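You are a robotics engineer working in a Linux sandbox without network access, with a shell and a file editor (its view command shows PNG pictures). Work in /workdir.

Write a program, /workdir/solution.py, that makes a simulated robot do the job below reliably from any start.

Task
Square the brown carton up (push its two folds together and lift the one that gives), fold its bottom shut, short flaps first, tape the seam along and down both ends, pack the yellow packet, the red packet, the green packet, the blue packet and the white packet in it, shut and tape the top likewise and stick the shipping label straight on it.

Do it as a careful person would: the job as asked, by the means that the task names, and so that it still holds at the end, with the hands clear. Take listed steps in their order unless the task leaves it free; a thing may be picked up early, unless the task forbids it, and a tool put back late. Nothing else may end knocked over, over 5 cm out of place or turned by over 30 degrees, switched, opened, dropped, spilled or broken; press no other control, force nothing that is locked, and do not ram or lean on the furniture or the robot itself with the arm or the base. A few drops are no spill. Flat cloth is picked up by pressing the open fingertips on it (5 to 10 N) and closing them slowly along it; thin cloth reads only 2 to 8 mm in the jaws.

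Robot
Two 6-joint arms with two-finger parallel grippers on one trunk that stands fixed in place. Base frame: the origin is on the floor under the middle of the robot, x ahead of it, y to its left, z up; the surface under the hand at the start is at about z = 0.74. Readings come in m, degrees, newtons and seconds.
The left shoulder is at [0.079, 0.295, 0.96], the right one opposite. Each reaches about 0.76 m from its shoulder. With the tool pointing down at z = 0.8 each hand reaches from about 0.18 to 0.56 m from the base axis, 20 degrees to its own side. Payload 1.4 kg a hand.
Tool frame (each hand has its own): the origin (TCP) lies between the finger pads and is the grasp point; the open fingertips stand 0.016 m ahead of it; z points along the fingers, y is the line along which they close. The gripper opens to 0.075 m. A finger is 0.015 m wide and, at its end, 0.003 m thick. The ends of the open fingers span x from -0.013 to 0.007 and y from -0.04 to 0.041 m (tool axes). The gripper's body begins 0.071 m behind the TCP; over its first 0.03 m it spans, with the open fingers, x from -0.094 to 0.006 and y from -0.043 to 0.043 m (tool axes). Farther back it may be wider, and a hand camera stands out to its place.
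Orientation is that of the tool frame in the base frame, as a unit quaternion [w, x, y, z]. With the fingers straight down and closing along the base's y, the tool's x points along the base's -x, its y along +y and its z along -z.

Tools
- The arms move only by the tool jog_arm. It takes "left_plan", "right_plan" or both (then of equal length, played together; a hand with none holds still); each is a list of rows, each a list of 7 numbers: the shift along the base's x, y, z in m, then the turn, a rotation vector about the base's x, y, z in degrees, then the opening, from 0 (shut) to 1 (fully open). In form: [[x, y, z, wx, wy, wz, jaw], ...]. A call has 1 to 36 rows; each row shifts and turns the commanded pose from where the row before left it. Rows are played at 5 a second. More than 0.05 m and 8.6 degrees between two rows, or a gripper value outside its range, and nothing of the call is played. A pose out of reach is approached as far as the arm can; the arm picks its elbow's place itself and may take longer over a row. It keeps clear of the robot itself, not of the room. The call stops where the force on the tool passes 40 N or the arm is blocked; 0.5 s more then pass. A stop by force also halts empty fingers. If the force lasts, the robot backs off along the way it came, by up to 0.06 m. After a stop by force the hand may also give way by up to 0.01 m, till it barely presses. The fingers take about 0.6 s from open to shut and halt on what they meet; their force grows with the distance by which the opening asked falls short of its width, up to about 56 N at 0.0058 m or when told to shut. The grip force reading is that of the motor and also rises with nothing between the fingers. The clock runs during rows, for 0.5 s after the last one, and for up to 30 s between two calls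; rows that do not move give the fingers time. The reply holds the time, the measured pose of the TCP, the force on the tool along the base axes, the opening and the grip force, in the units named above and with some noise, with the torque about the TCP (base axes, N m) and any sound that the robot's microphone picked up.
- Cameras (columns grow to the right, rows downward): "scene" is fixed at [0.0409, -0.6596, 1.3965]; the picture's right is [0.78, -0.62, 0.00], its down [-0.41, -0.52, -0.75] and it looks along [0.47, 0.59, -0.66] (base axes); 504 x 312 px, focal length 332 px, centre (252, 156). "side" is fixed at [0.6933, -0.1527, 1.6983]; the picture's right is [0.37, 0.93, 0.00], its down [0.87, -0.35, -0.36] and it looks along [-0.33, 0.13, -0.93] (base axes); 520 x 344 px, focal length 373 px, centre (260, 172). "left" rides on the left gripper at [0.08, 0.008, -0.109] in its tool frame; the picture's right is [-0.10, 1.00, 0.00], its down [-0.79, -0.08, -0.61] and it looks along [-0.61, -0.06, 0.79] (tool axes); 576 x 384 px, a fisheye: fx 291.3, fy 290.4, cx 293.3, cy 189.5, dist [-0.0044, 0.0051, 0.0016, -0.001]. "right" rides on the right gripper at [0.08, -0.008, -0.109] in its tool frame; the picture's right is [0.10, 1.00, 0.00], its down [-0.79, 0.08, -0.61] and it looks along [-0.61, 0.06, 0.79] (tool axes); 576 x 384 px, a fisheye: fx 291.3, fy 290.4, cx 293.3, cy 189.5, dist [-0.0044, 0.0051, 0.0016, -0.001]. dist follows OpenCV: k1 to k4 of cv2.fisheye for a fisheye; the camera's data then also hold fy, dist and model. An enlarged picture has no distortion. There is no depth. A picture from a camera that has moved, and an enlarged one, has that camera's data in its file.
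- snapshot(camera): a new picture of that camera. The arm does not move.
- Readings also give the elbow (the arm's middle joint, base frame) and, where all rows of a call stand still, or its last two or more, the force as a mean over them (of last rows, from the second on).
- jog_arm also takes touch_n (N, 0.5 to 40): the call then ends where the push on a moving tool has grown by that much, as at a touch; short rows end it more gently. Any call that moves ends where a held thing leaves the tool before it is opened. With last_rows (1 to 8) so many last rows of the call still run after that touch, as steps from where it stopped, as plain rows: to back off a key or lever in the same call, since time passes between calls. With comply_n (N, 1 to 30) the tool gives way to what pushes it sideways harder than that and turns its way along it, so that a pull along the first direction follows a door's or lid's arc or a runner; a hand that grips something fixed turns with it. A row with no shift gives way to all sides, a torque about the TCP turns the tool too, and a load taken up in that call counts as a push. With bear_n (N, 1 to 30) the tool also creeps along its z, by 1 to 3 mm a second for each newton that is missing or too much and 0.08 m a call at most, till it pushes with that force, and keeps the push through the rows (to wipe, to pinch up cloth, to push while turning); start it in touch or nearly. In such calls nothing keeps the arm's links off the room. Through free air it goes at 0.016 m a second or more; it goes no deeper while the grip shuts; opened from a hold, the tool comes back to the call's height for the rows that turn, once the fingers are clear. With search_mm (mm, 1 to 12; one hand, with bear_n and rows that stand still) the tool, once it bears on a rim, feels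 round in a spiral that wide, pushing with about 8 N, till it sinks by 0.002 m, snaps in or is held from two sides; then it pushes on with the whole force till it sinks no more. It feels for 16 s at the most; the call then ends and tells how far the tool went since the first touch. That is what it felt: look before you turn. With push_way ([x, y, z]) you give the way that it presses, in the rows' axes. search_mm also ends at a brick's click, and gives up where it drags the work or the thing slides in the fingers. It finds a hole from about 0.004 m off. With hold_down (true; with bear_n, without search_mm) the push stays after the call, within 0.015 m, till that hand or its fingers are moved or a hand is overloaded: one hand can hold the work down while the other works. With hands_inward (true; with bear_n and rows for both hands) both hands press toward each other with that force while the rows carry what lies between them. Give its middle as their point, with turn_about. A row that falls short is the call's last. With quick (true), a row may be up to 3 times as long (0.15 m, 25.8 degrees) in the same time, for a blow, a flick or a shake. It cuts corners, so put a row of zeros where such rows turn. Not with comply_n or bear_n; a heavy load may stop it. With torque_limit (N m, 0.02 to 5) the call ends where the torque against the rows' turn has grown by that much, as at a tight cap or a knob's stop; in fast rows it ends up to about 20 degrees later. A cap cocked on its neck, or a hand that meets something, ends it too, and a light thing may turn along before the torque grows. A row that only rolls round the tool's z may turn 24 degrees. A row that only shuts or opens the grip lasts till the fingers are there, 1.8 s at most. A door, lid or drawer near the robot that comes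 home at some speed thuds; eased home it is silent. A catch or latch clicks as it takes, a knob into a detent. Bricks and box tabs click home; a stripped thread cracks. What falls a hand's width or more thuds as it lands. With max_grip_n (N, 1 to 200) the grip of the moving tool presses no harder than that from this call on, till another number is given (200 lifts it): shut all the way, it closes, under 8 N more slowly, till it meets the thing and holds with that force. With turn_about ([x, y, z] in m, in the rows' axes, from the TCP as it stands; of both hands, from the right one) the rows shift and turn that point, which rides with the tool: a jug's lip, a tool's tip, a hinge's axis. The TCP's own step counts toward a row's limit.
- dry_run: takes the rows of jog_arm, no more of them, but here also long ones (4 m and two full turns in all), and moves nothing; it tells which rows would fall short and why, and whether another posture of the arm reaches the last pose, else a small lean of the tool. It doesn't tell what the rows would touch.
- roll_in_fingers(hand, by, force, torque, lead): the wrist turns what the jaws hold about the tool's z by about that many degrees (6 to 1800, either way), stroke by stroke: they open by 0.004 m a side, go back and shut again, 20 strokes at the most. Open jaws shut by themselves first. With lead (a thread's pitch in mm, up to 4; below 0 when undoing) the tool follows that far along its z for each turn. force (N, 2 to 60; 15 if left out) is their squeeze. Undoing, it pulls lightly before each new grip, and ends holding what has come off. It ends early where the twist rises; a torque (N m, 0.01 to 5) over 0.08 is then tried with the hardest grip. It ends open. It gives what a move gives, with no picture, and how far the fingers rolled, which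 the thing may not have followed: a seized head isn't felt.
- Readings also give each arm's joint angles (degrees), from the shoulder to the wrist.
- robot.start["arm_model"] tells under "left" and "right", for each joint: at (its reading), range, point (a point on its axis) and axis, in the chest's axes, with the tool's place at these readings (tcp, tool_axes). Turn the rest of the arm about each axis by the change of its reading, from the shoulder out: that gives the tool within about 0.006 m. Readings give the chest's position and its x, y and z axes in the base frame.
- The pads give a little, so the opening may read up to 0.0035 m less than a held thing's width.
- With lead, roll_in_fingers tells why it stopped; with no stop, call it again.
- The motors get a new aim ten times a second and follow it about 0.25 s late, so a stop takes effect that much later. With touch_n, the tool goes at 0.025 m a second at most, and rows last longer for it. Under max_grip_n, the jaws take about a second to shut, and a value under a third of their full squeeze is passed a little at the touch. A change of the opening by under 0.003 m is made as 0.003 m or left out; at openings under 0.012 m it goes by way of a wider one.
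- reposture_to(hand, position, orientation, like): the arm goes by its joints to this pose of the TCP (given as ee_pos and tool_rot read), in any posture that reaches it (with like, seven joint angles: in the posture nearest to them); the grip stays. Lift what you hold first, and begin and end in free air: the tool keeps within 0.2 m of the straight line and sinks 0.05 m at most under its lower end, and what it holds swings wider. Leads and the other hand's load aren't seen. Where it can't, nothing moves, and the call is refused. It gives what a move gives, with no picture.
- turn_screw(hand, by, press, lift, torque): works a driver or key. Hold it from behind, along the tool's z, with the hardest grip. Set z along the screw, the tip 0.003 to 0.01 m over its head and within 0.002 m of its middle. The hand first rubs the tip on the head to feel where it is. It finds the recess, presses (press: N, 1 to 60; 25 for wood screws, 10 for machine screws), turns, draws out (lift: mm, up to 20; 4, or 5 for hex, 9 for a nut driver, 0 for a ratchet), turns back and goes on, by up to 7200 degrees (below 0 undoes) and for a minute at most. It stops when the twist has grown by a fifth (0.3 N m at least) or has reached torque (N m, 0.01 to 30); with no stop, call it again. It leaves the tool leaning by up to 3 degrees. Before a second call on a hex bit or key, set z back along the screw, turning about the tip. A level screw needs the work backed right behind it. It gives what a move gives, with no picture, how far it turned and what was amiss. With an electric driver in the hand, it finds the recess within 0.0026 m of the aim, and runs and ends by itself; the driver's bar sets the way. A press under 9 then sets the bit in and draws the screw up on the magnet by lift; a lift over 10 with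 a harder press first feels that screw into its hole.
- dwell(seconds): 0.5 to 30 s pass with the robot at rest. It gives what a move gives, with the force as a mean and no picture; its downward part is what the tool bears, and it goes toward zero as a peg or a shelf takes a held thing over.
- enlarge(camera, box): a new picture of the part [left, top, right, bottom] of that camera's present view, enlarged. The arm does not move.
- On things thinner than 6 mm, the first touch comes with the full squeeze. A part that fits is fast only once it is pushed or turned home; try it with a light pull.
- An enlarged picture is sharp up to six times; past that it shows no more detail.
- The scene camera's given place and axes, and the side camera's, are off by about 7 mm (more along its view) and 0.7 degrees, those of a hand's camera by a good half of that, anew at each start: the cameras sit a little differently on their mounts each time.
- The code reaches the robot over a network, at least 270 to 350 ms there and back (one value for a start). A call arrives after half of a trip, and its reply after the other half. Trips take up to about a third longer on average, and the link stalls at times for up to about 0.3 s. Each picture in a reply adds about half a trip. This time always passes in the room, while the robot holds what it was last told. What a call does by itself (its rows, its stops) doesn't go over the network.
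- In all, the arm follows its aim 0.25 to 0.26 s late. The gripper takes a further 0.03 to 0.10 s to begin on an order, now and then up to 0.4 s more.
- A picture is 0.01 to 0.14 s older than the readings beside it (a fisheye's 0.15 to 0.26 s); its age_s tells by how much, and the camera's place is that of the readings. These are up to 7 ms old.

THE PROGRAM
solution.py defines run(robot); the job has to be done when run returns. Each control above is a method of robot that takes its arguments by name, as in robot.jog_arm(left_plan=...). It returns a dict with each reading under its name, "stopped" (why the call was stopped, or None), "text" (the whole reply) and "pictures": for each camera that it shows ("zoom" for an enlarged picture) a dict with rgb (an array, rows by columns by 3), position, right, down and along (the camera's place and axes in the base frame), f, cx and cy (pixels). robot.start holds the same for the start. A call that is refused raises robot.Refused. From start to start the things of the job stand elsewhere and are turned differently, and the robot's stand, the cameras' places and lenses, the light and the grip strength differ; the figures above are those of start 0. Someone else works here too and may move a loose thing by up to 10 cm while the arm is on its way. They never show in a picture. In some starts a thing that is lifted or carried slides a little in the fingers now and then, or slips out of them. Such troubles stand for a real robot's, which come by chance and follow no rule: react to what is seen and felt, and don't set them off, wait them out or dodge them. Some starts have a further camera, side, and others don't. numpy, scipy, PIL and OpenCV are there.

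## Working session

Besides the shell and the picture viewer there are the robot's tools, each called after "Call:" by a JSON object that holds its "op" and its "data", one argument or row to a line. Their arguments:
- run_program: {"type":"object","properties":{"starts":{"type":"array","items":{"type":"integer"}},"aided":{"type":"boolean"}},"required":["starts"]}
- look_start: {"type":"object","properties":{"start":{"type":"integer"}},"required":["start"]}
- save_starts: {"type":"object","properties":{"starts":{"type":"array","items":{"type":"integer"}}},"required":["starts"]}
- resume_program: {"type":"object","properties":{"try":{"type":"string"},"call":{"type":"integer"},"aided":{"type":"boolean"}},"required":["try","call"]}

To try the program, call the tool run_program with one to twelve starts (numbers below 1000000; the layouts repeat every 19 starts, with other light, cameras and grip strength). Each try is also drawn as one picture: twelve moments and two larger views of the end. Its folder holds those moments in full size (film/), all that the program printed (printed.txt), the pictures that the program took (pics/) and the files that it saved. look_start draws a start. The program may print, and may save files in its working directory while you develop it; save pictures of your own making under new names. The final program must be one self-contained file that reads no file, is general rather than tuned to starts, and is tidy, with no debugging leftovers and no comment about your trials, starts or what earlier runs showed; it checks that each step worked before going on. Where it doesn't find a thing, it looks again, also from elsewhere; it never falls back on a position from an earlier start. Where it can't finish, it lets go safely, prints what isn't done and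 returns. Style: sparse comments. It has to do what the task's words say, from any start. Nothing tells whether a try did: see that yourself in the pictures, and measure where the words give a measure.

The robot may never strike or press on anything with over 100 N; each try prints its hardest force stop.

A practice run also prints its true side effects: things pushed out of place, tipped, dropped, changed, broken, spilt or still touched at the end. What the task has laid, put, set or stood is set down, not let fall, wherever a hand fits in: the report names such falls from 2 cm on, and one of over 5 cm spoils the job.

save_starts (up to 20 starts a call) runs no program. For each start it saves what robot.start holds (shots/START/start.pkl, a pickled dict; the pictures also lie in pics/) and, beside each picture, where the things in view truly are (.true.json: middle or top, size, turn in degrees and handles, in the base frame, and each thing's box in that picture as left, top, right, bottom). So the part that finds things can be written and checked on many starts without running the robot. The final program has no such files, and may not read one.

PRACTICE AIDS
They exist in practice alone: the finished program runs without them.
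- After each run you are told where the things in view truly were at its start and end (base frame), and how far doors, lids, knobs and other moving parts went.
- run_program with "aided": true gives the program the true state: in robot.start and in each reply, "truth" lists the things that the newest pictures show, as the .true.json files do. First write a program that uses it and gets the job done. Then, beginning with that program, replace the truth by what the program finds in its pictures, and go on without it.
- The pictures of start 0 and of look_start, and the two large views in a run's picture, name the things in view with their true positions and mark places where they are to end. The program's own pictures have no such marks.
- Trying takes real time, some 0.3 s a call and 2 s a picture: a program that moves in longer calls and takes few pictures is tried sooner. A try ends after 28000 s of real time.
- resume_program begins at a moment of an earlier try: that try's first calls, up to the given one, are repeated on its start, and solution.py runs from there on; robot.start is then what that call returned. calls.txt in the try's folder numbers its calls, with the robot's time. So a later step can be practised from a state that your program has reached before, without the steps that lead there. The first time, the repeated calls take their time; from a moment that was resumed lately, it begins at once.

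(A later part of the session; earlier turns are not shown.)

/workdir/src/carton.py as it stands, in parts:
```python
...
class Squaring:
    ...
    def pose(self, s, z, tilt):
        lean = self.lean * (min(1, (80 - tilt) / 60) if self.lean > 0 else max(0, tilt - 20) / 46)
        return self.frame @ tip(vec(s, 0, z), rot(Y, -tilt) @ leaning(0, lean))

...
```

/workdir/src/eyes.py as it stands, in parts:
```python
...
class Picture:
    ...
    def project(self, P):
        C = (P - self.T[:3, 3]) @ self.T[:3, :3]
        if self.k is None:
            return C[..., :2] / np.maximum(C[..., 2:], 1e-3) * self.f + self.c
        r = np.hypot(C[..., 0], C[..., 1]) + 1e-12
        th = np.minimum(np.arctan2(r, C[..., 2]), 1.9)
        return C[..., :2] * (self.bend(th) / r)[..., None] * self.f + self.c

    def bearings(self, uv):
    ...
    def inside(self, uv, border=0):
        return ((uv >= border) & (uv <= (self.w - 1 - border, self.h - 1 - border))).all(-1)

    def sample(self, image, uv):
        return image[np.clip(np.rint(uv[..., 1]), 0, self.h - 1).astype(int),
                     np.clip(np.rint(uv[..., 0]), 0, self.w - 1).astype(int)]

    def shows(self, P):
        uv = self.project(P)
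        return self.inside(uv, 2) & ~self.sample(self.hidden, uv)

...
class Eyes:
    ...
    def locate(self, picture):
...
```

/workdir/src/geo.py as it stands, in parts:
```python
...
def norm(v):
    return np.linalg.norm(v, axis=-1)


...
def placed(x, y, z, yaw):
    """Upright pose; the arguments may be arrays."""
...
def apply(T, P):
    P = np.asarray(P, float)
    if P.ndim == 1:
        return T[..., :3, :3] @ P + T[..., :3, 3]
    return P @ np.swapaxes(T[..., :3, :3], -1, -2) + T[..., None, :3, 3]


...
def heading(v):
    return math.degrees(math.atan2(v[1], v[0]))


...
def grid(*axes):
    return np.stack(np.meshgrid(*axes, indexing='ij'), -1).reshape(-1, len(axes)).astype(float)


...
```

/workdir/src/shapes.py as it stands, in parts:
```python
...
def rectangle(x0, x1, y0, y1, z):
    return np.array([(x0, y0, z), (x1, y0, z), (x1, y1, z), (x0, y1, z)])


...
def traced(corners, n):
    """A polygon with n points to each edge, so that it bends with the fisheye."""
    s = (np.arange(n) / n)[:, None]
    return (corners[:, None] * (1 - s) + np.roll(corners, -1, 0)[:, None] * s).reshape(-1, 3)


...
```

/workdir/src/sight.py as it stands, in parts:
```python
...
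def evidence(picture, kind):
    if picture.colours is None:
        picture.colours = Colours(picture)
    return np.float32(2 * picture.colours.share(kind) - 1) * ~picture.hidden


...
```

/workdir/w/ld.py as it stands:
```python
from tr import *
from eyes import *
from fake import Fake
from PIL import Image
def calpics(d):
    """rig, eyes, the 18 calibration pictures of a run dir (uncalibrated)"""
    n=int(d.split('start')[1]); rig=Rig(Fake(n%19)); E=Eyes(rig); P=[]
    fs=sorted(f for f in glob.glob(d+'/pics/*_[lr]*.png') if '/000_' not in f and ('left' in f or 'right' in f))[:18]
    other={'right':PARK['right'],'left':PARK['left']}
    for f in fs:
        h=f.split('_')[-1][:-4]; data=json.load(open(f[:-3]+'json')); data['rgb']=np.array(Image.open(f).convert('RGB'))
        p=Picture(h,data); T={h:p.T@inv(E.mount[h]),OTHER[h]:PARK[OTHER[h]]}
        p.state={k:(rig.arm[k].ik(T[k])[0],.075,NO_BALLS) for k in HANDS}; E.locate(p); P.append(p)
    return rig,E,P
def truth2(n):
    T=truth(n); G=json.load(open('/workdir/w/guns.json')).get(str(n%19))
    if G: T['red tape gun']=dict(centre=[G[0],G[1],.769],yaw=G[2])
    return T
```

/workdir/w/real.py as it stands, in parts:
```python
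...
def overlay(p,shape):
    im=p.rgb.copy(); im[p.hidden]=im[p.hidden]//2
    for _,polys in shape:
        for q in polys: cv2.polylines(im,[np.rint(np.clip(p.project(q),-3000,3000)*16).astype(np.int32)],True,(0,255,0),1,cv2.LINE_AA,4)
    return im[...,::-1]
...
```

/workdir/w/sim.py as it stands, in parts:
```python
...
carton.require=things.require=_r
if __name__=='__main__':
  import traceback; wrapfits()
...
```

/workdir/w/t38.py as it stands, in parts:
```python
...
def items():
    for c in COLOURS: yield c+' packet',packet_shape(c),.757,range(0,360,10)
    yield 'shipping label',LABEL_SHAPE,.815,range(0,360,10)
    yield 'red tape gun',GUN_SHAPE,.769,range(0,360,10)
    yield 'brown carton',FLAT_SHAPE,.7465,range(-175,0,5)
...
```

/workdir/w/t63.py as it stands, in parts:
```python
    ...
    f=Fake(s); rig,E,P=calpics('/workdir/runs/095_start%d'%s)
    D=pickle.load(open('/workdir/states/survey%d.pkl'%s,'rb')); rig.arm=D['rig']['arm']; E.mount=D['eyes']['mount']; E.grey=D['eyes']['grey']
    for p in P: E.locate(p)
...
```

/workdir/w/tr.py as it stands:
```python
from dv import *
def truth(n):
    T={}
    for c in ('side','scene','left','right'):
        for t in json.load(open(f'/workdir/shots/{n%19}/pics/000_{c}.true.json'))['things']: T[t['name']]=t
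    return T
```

View /workdir/m.png

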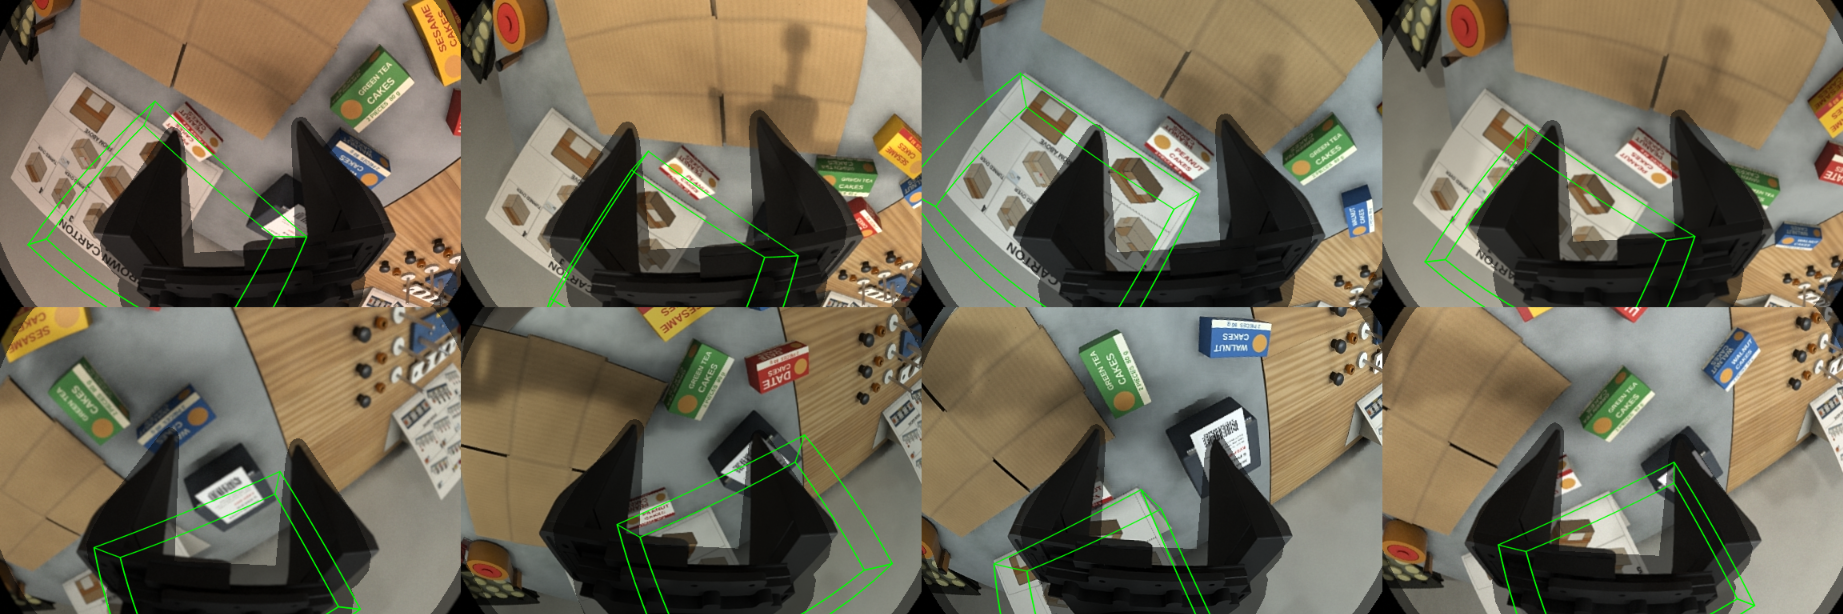

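```bash
cd /workdir; cat src/sight.py; cd w; python3 -c "
from ld import *
t=truth2(3); print(list(t))
"; grep -n "LOOKING_POSTURES" -A6 ../src/eyes.py | head -20
```

```text
from shapes import *

# ---------------------------------------------------------------- finding things

TINTS = {'card': (57, 15, 0.28, 1.5), 'red': (3, 24, 0.5, 3), 'yellow': (80, 10, 0.55, 3), 'green': (135, 35, 0.32, 3),
         'blue': (-138, 35, 0.3, 3), 'disc': (61, 9, 0.42, 0.88), 'tape': (64, 12, 0.68, 3),
         'orange': (48, 28, 0.17, 3), 'handle': (2, 20, 0.28, 3)}


def ramp(value, middle, width):
    return np.clip((value - middle) / width + 0.5, 0, 1)


class Colours:
    """How well each pixel of a picture goes with each kind of surface, from 0 to 1."""

    def __init__(self, picture):
        rgb = (picture.rgb + np.float32(4)) / np.float32(picture.grey)
        a, b = np.log(rgb[..., 0] / rgb[..., 1]), np.log(rgb[..., 1] / rgb[..., 2])
        self.hue, self.strength, self.light = np.degrees(np.arctan2(b, a)), np.hypot(a, b), rgb.mean(-1)
        plain = np.float32((self.strength < 0.09) & (self.light > 0.45) & (self.light < 1.25) & ~picture.hidden)
        wide = [cv2.blur(cv2.blur(m, (41, 41)), (41, 41)) for m in (plain * self.light, plain)]
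        self.above_table = self.light * (wide[1] + 0.02) / (wide[0] + 0.02)

    def share(self, kind):
        if kind in TINTS:
            hue, span, least, most = TINTS[kind]
            return (ramp(-np.abs(wrap(self.hue - hue)), -span, 6) * ramp(self.strength, least, 0.12)
                    * ramp(-self.strength, -most, 0.1) * ramp(self.light, 0.16, 0.06))
        if kind == 'table':
            return ramp(-self.strength, -0.13, 0.06) * ramp(self.light, 0.45, 0.1) * ramp(-self.light, -1.35, 0.15)
        if kind == 'lit':
            return ramp(self.light, 0.68, 0.1)
        if kind == 'white':
            return ramp(self.above_table, 1.2, 0.12) * ramp(-self.strength, -0.4, 0.15)
        if kind == 'paper':
            return cv2.morphologyEx(self.share('white'), cv2.MORPH_CLOSE, np.ones((5, 5)))
        if kind == 'feeder':
            dark = ramp(-self.light, -0.8, 0.2) * ramp(-self.strength, -0.3, 0.1)
            return cv2.morphologyEx(np.maximum(dark, self.share('white')), cv2.MORPH_CLOSE, np.ones((5, 5)))
        if kind == 'roll':
            return np.minimum((self.share('tape') + self.share('orange')) / 2 + self.share('handle'), 1)
        colour, face = kind.split()
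        parts = [colour, 'disc', 'red' if colour in ('yellow', 'white') else 'white']
        own = np.minimum(sum(map(self.share, parts)), 1)
        return cv2.morphologyEx(own, cv2.MORPH_CLOSE, np.ones((3, 3) if face == 'top' else (7, 7)))


def evidence(picture, kind):
    if picture.colours is None:
        picture.colours = Colours(picture)
    return np.float32(2 * picture.colours.share(kind) - 1) * ~picture.hidden


def paint(mask, picture, polygons, corner=0):
    uv = np.clip(picture.project(np.vstack(polygons)) - corner, -3000, 3000)
    for part in np.split(np.rint(uv * 16).astype(np.int32), np.cumsum([len(p) for p in polygons[:-1]], dtype=int)):
        cv2.fillPoly(mask, [part], 1, shift=4)
    return mask


class Window:
    """The part of a picture round a shape; polygons that are given as unknown speak neither for nor against it."""

    def __init__(self, picture, shape, reach, unknown):
        points = np.vstack([p for _, polygons in shape for p in polygons])
        uv, border = picture.project(points), 12 + 300 * reach / norm(points - picture.T[:3, 3]).min()
        self.picture = picture
        self.lo = np.clip(uv.min(0) - border, 0, (picture.w - 1, picture.h - 1)).astype(int)
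        hi = np.clip(uv.max(0) + border, self.lo + 1, (picture.w, picture.h)).astype(int)
        part = np.s_[self.lo[1]:hi[1], self.lo[0]:hi[0]]
        self.known = np.float32(~picture.hidden[part])
        if unknown:
            self.known *= 1 - paint(np.zeros_like(self.known), picture, unknown, self.lo)
        self.maps = [evidence(picture, kind)[part] * self.known for kind, _ in shape]

    def masks(self, shape):
        return [paint(np.zeros_like(self.known), self.picture, polygons, self.lo) for _, polygons in shape]

    def score(self, shape):
        return sum(np.vdot(mask, m) for mask, m in zip(self.masks(shape), self.maps))

    def tally(self, shape):
        """For each layer: evidence and pixels along the inside of its outline, and along the outside."""
        out = []
        for mask, m in zip(self.masks(shape), self.maps):
            outside = cv2.dilate(mask, np.ones((13, 13))) - cv2.dilate(mask, np.ones((3, 3)))
            inside = cv2.erode(mask, np.ones((3, 3))) - cv2.erode(mask, np.ones((13, 13)))
            out.append([np.vdot(zone, values) for zone in (inside, outside) for values in (m, self.known)])
        return np.array(out)


def fit(pictures, shape_at, start, steps, unknown=()):
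    """The numbers near start for which shape_at(numbers) fits the pictures best, and how well (-1 to 1)."""
    start, steps = np.array(start, float), np.array(steps, float)
    windows = [Window(p, shape_at(start), 3 * steps[0], unknown) for p in pictures]
    x = np.zeros(len(start))

    def cost(x):
        shape = shape_at(start + x * steps)
        return 3 * x @ x - sum(w.score(shape) for w in windows)

    for size in (1, -0.3):
        simplex = x + size * np.vstack([0 * x, np.eye(len(x))])
        x = minimize(cost, x, method='Nelder-Mead',
                     options=dict(initial_simplex=simplex, xatol=0.03, fatol=1e9, maxfev=50 * len(x))).x
    tally = sum(w.tally(shape_at(start + x * steps)) for w in windows)
    inside, outside = tally[:, 0] / (tally[:, 1] + 30), tally[:, 2] / (tally[:, 3] + 30)
    return start + x * steps, float(np.mean(inside - outside) / 2)


SEARCH_CORNER, SEARCH_SHAPE, SEARCH_RES = vec(0.06, -0.82, 0), (220, 332), 0.004


def fused(pictures, kind, z):
    """The evidence of all pictures, laid on the level at height z."""
    total, count = np.zeros(SEARCH_SHAPE, np.float32), np.full(SEARCH_SHAPE, 0.3, np.float32)
    for p in pictures:
        flat, seen = p.from_above(evidence(p, kind), SEARCH_CORNER + Z * z, SEARCH_SHAPE, SEARCH_RES)
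        cells = SEARCH_CORNER[:2] + np.moveaxis(np.indices(SEARCH_SHAPE), 0, -1) * SEARCH_RES
        weight = seen * np.clip(2 - 0.8 * norm(cells - p.T[:2, 3]) / max(p.T[2, 3] - z, 0.01), 0, 1)
        total += flat * weight
        count += weight
    return total / count


def search(pictures, shape, z, yaws, count, allowed):
    """The likeliest (x, y, yaw) of a shape whose origin is at height z, anywhere on the table."""
    half = int(max(norm(np.vstack(polygons)[:, :2]).max() for _, polygons in shape) / SEARCH_RES) + 5
    maps, scores = [fused(pictures, kind, z + polygons[0][:, 2].mean()) for kind, polygons in shape], []
    for yaw in yaws:
        scores.append(0)
        for (_, polygons), m in zip(moved(shape, placed(0, 0, 0, yaw)), maps):
            mask = np.zeros((2 * half + 1,) * 2, np.float32)
            for p in polygons:
                cv2.fillPoly(mask, [np.rint((p[:, 1::-1] / SEARCH_RES + half) * 16).astype(np.int32)], 1, shift=4)
            ring = cv2.dilate(mask, np.ones((7, 7))) - mask
            scores[-1] += cv2.filter2D(m, -1, mask / mask.sum() - 0.5 * ring / ring.sum(), borderType=cv2.BORDER_CONSTANT)
    cells = SEARCH_CORNER[:2, None, None] + np.indices(SEARCH_SHAPE) * SEARCH_RES
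    scores, found = np.where(allowed(*cells), scores, -9), []
    for _ in range(count):
        k, r, c = np.unravel_index(scores.argmax(), scores.shape)
        found.append(vec(*SEARCH_CORNER[:2] + vec(r, c) * SEARCH_RES, yaws[k]))
        scores[:, max(r - 10, 0):r + 10, max(c - 10, 0):c + 10] = -9
    return found


def best_views(pictures, shape, count):
    points = np.vstack([polygons[0] for _, polygons in shape])
    worth = [np.mean(p.shows(points) * (p.T[2, 3] - points[:, 2]) / norm(points - p.T[:3, 3]) ** 2) for p in pictures]
    return [pictures[k] for k in np.argsort(worth)[::-1][:count] if worth[k] > 0.2 * max(worth)]
['brown carton', 'yellow packet', 'brown carton inside', 'red packet', 'green packet', 'blue packet', 'white packet', 'shipping label', 'brown carton left bottom flap', 'brown carton front bottom flap', 'brown carton left wall', 'brown carton back bottom flap', 'brown carton left top flap', 'brown carton right bottom flap', 'brown carton back wall', 'brown carton front top flap', 'red tape gun']
5:LOOKING_POSTURES = np.array([
6-    [-21, -33, 160, 18, 48, 64], [-17, 35, 89, 73, 41, 109], [40, 54, 42, 63, 86, 72], [66, -21, 159, 12, 152, -72],
7-    [68, 0, 145, -15, 139, -103], [56, 27, 93, 73, 121, -103], [24, 30, 66, 78, 69, -104],
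8-    [-18, -28, 110, 69, 74, -91], [-25, 5, 85, 72, 90, 0]], float)
9-SPREADS = vec(0.6, 0.4, 0.4, 3, 2, 3, 0.0012, 0.002, 0.0007, 0.004, 0.004, 0.005, 0.007, 0.007, 0.007)
10-BASE_BIAS = vec(0.0025, 0, 0.001)
11-KNOWN_TOPS = ((0.012, 0.004), (0.034, 0.001), (0.075, 0.002))
```

```bash
cd /workdir/w; cat > t64.py <<'E'
from ld import *
import pickle, real
from job import *
def load(s,run='095'):
    rig,E,P=calpics('/workdir/runs/%s_start%d'%(run,s))
    D=pickle.load(open('/workdir/states/survey%d.pkl'%s,'rb')); rig.arm=D['rig']['arm']; E.mount=D['eyes']['mount']; E.grey=D['eyes']['grey']
    for p in P: E.locate(p)
    return rig,E,P,D
if __name__=='__main__':
    rows=[]
    for s in (3,4,0,7):
        rig,E,P,D=load(s); row=[]
        for k in (2,11,15,16):
            p=P[k]; row+=[np.vstack([p.rgb[...,::-1],np.repeat(((evidence(p,'paper')+1)*127).astype(np.uint8)[...,None],3,2)])]
        rows.append(np.hstack(row))
    cv2.imwrite('/workdir/m.png',cv2.resize(np.vstack([np.hstack(rows[:2]),np.hstack(rows[2:])]),None,fx=.42,fy=.42,interpolation=cv2.INTER_AREA))
E
python3 t64.py
```

```text
(no output)
```

View /workdir/m.png

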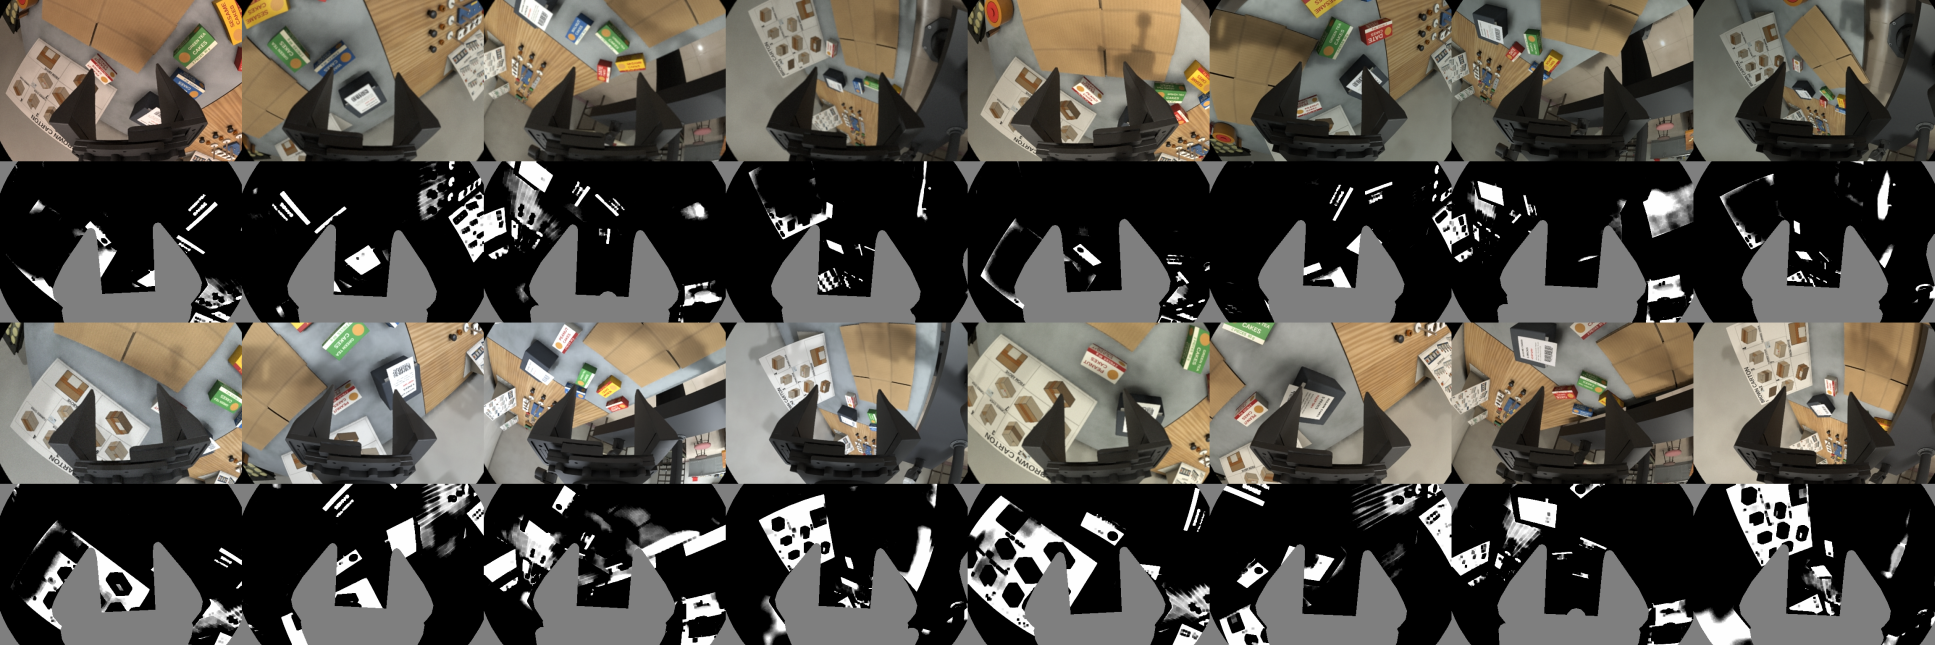

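```bash
cd /workdir/w; cat > t65.py <<'E'
from t64 import *
rig,E,P,D=load(4)
ims=[P[k].rgb[...,::-1] for k in (1,2,3,7,8,9,16,17,10)]
cv2.imwrite('/workdir/m.png',np.vstack([np.hstack(ims[i:i+3]) for i in (0,3,6)]))
E
python3 t65.py; sed -n 12,75p ../src/eyes.py
```

```text
class Picture:
    """An image with its camera; T is the camera's pose (x right, y down, z along)."""

    def __init__(self, name, data):
        self.name, self.rgb = name, np.ascontiguousarray(data['rgb'])
        self.h, self.w = self.rgb.shape[:2]
        U, _, V = np.linalg.svd(np.column_stack([data['right'], data['down'], data['along']]))
        self.T = pose(data['position'], U @ V)
        self.f = vec(data['f'], data.get('fy', data['f']))
        self.c = vec(data['cx'], data['cy']) - 0.5
        self.k = np.array(data['dist']) if data.get('model') == 'fisheye' else None
        self.hidden = self.grey = self.state = self.colours = None

    def bend(self, th):
        t2 = th * th
        return th * (1 + t2 * (self.k[0] + t2 * (self.k[1] + t2 * (self.k[2] + t2 * self.k[3]))))

    def project(self, P):
        C = (P - self.T[:3, 3]) @ self.T[:3, :3]
        if self.k is None:
            return C[..., :2] / np.maximum(C[..., 2:], 1e-3) * self.f + self.c
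        r = np.hypot(C[..., 0], C[..., 1]) + 1e-12
        th = np.minimum(np.arctan2(r, C[..., 2]), 1.9)
        return C[..., :2] * (self.bend(th) / r)[..., None] * self.f + self.c

    def bearings(self, uv):
        m = (uv - self.c) / self.f
        if self.k is None:
            return unit(np.concatenate([m, np.ones_like(m[..., :1])], -1))
        r = norm(m) + 1e-12
        th = r.copy()
        for _ in range(4):
            th += r - self.bend(th)
        return np.concatenate([m * (np.sin(th) / r)[..., None], np.cos(th)[..., None]], -1)

    def inside(self, uv, border=0):
        return ((uv >= border) & (uv <= (self.w - 1 - border, self.h - 1 - border))).all(-1)

    def sample(self, image, uv):
        return image[np.clip(np.rint(uv[..., 1]), 0, self.h - 1).astype(int),
                     np.clip(np.rint(uv[..., 0]), 0, self.w - 1).astype(int)]

    def shows(self, P):
        uv = self.project(P)
        return self.inside(uv, 2) & ~self.sample(self.hidden, uv)

    def from_above(self, image, corner, shape, res):
        """The image laid on a level grid that starts at corner (rows along x), and where that shows the room."""
        coarse = (shape[0] // 4, shape[1] // 4)
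        plane = corner + np.pad((grid(*map(np.arange, coarse)) * 4 + 1.5) * res, ((0, 0), (0, 1))).reshape(*coarse, 3)
        uv = cv2.resize(self.project(plane).astype(np.float32), shape[::-1])
        return cv2.remap(image, uv, None, cv2.INTER_LINEAR), cv2.remap(np.uint8(~self.hidden), uv, None, cv2.INTER_NEAREST)

    def hide(self, groups):
        """Marks the pixels behind the convex hull of each group of spheres."""
        mask = np.zeros((self.h, self.w), np.uint8)
        turns = np.linspace(0, 2 * np.pi, 12, endpoint=False)[:, None]
        for balls in groups:
            ray = balls[:, :3] - self.T[:3, 3]
            seen = ray @ self.T[:3, 2] > np.maximum(0.025, balls[:, 3])
            if seen.any():
                a = unit(np.cross(ray[seen], self.T[:3, 0]))[:, None]
```

View /workdir/m.png

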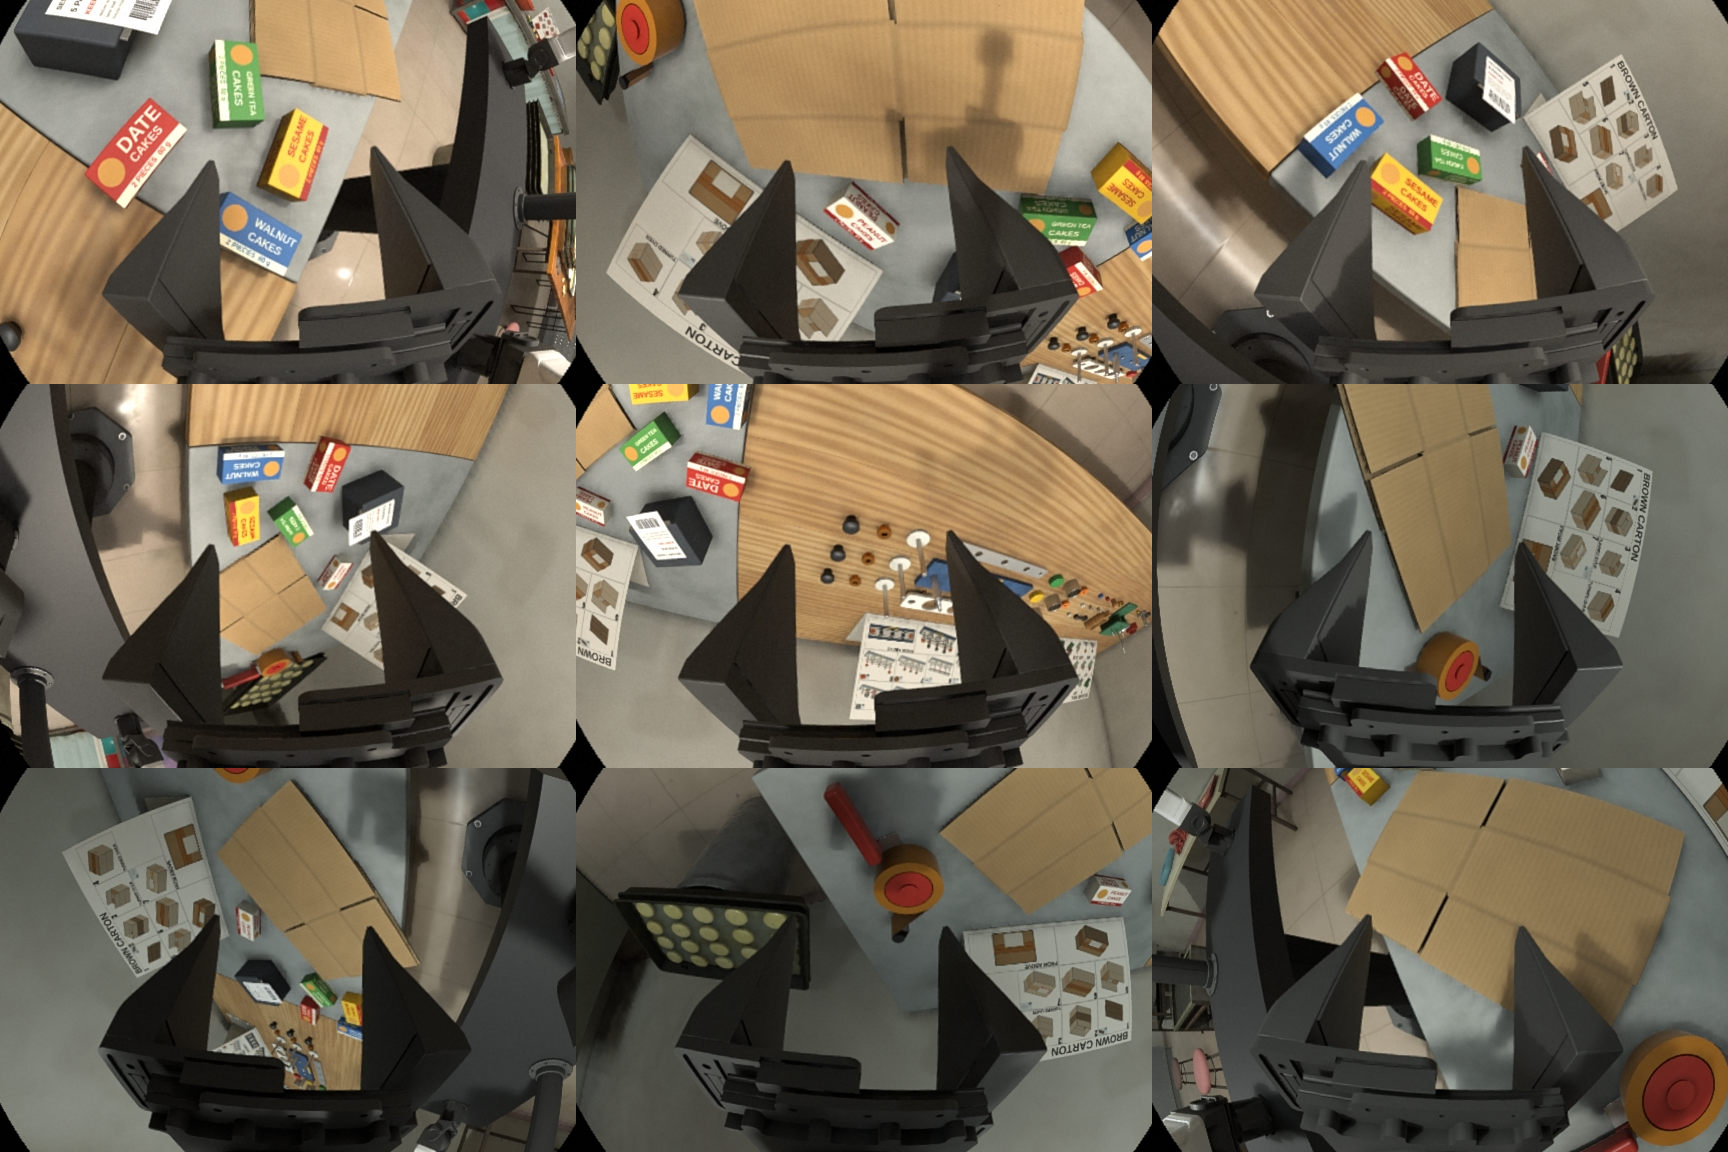

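```bash
cd /workdir/w; cat > t65.py <<'E'
from t64 import *
rig,E,P,D=load(4)
C=dict(br={2:(114,135),16:(191,29),9:(349,224),17:(386,162)},bl={2:(306,267),16:(227,169),9:(390,49),3:(372,120),17:(550,149)},tr={2:(31,271),16:(63,83),9:(467,252),3:(525,195)},tl={9:(500,87),3:(468,55),17:(554,279)})
out={}
for n,obs in C.items():
    A=np.zeros((3,3));b=np.zeros(3)
    for k,uv in obs.items():
        d=P[k].T[:3,:3]@P[k].bearings(vec(*uv)); M=np.eye(3)-np.outer(d,d); A+=M; b+=M@P[k].T[:3,3]
    X_=np.linalg.solve(A,b); out[n]=X_; print(n,X_.round(3),[ (P[k].project(X_)-uv).round() for k,uv in obs.items()])
print(norm(out['br']-out['bl']),norm(out['tr']-out['tl']),out['tr']-out['br'],out['tl']-out['bl'],D['room']['edge'],D['room']['wood'])
E
python3 t65.py
```

```text
br [ 0.747 -0.371  0.737] [array([-3.,  1.]), array([-0., -1.]), array([-3., -2.]), array([2., 1.])]
bl [0.785 0.042 0.745] [array([-2.,  6.]), array([ 2., -0.]), array([-1., -1.]), array([ 2., -1.]), array([-2., -2.])]
tr [ 0.878 -0.384  0.993] [array([-6., -0.]), array([3., 2.]), array([-4.,  1.]), array([ 1., -3.])]
tl [0.954 0.026 1.002] [array([0., 2.]), array([ 4., -3.]), array([ 0., -6.])]
0.4141407161623197 0.4166125571724707 [ 0.1309 -0.0133  0.2559] [ 0.1687 -0.0161  0.2569] 0.312 0.29600000000000015
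```

```bash
cd /workdir/w; cat > t66.py <<'E'
from t64 import *
import time
LEAFLET=pose(R=rot(Y,-60))
def sheet(grow): return apply(LEAFLET,traced(rectangle(-grow,0.297+grow,-0.21-grow,0.21+grow,0),6))
def brightest(pictures,places):
    rims=[apply(places,sheet(g)).astype(np.float32) for g in (-0.012,0.012)]
    score=0
    for p in pictures:
        if p.shows(rims[0][len(places)//2]).mean()<.2: continue
        red=np.where(p.hidden,np.nan,np.log(cv2.blur(p.rgb[...,0],(3,3))+np.float32(8)))
        uv=[p.project(r) for r in rims]
        score=score+np.nansum(np.clip(p.sample(red,uv[0])-p.sample(red,uv[1]),-.15,.15)*(p.inside(uv[0])&p.inside(uv[1])),-1)
    return places[score.argmax()],score
ims=[]
for s in range(11):
    rig,E,P,D=load(s); e,w=D['room']['edge'],D['room']['wood']; t=time.time()
    x,y,yaw=grid(e+np.arange(.36,.6,.012),w-np.arange(.25,.72,.015),range(-15,16,3)).T
    T,sc=brightest(P,placed(x,y,TABLE,yaw)); far=np.hypot(x-T[0,3],y-T[1,3])>.05
    print(s,T[:2,3].round(3),'dx %.3f dy %.3f yaw %.0f score %.1f next %.1f  t%.1f'%(T[0,3]-e,T[1,3]-w,heading(T[:,0]),sc.max(),sc[far].max(),time.time()-t),'right-wood %.3f'%(D['room']['right_edge']-w))
    ims.append(np.vstack([real.overlay(P[k],[('x',[apply(T,sheet(0))])]) for k in (2,16)]))
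ims.append(ims[0]*0)
cv2.imwrite('/workdir/m.png',cv2.resize(np.vstack([np.hstack(ims[:6]),np.hstack(ims[6:])]),None,fx=.5,fy=.5,interpolation=cv2.INTER_AREA))
E
python3 t66.py
```

```text
0 [ 0.656 -0.16 ] dx 0.492 dy -0.460 yaw -9 score 21.7 next 12.4  t0.4 right-wood -0.792
1 [ 0.604 -0.138] dx 0.444 dy -0.490 yaw 0 score 20.7 next 12.7  t0.5 right-wood -0.900
2 [ 0.66  -0.186] dx 0.444 dy -0.490 yaw -3 score 20.8 next 12.4  t0.4 right-wood -0.900
3 [ 0.708 -0.29 ] dx 0.444 dy -0.490 yaw 0 score 19.4 next 10.3  t0.4 right-wood -0.904
4 [ 0.768 -0.149] dx 0.456 dy -0.445 yaw -9 score 18.9 next 11.4  t0.4 right-wood -0.896Traceback (most recent call last):
  File "/workdir/w/t66.py", line 18, in <module>
    T,sc=brightest(P,placed(x,y,TABLE,yaw)); far=np.hypot(x-T[0,3],y-T[1,3])>.05
         ~~~~~~~~~^^^^^^^^^^^^^^^^^^^^^^^^^
  File "/workdir/w/t66.py", line 13, in brightest
    return places[score.argmax()],score
                  ^^^^^^^^^^^^
AttributeError: 'int' object has no attribute 'argmax'
```

View /workdir/m.png

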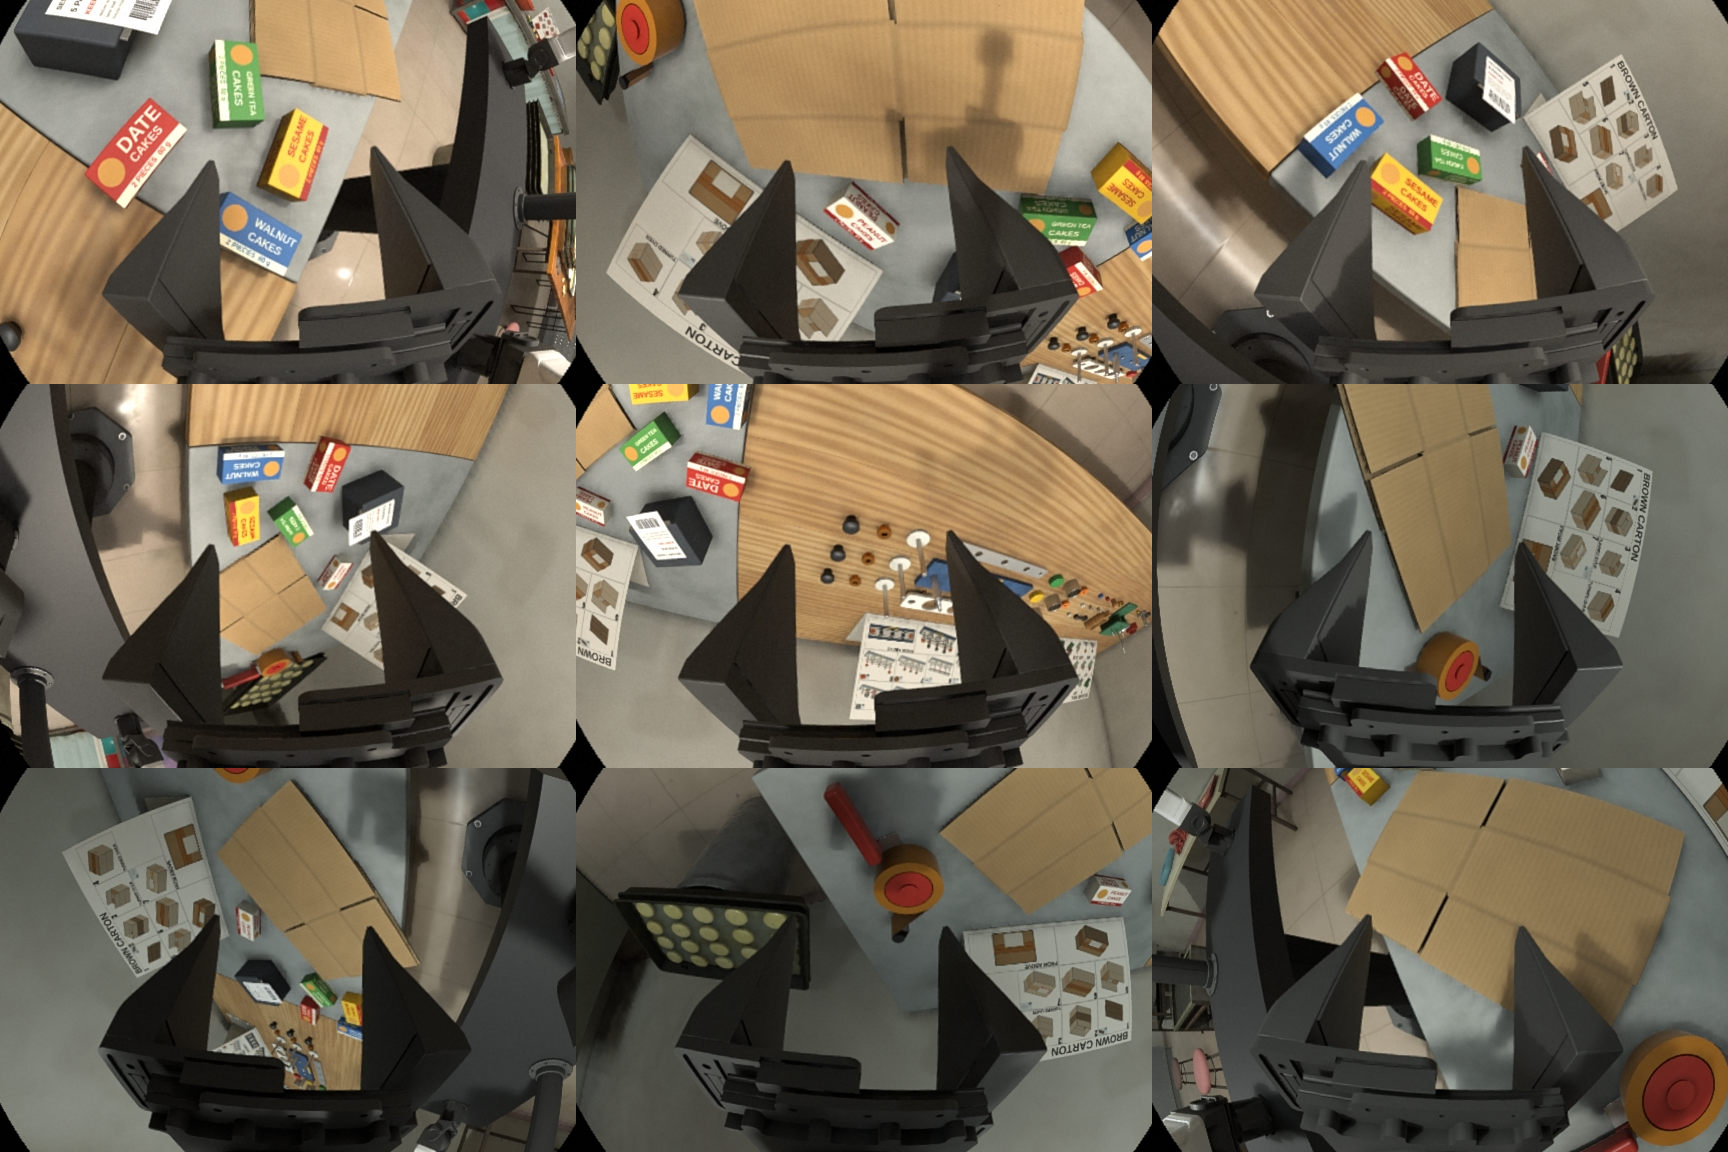

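```bash
cd /workdir/w; sed -i 's/for s in range(11):/for s in (0,1,2,3,4,6,7,8,9,10):/; s/^ims.append(ims\[0\]\*0)//; s/ims\[:6\]/ims[:5]/; s/ims\[6:\]/ims[5:]/; s/fx=.5,fy=.5/fx=.42,fy=.42/' t66.py; python3 t66.py
```

```text
0 [ 0.656 -0.16 ] dx 0.492 dy -0.460 yaw -9 score 21.7 next 12.4  t0.4 right-wood -0.792
1 [ 0.604 -0.138] dx 0.444 dy -0.490 yaw 0 score 20.7 next 12.7  t0.5 right-wood -0.900
2 [ 0.66  -0.186] dx 0.444 dy -0.490 yaw -3 score 20.8 next 12.4  t0.4 right-wood -0.900
3 [ 0.708 -0.29 ] dx 0.444 dy -0.490 yaw 0 score 19.4 next 10.3  t0.4 right-wood -0.904
4 [ 0.768 -0.149] dx 0.456 dy -0.445 yaw -9 score 18.9 next 11.4  t0.4 right-wood -0.896
6 [ 0.66  -0.294] dx 0.444 dy -0.490 yaw -3 score 18.0 next 11.9  t0.4 right-wood -0.896
7 [ 0.58  -0.264] dx 0.420 dy -0.460 yaw -9 score 22.3 next 11.7  t0.5 right-wood -0.900
8 [ 0.668 -0.116] dx 0.504 dy -0.460 yaw -6 score 20.0 next 11.9  t0.4 right-wood -0.904
9 [ 0.632 -0.19 ] dx 0.468 dy -0.490 yaw 3 score 20.8 next 13.4  t0.4 right-wood -0.900
10 [ 0.708 -0.168] dx 0.444 dy -0.520 yaw -3 score 21.1 next 13.1  t0.4 right-wood -0.900
```

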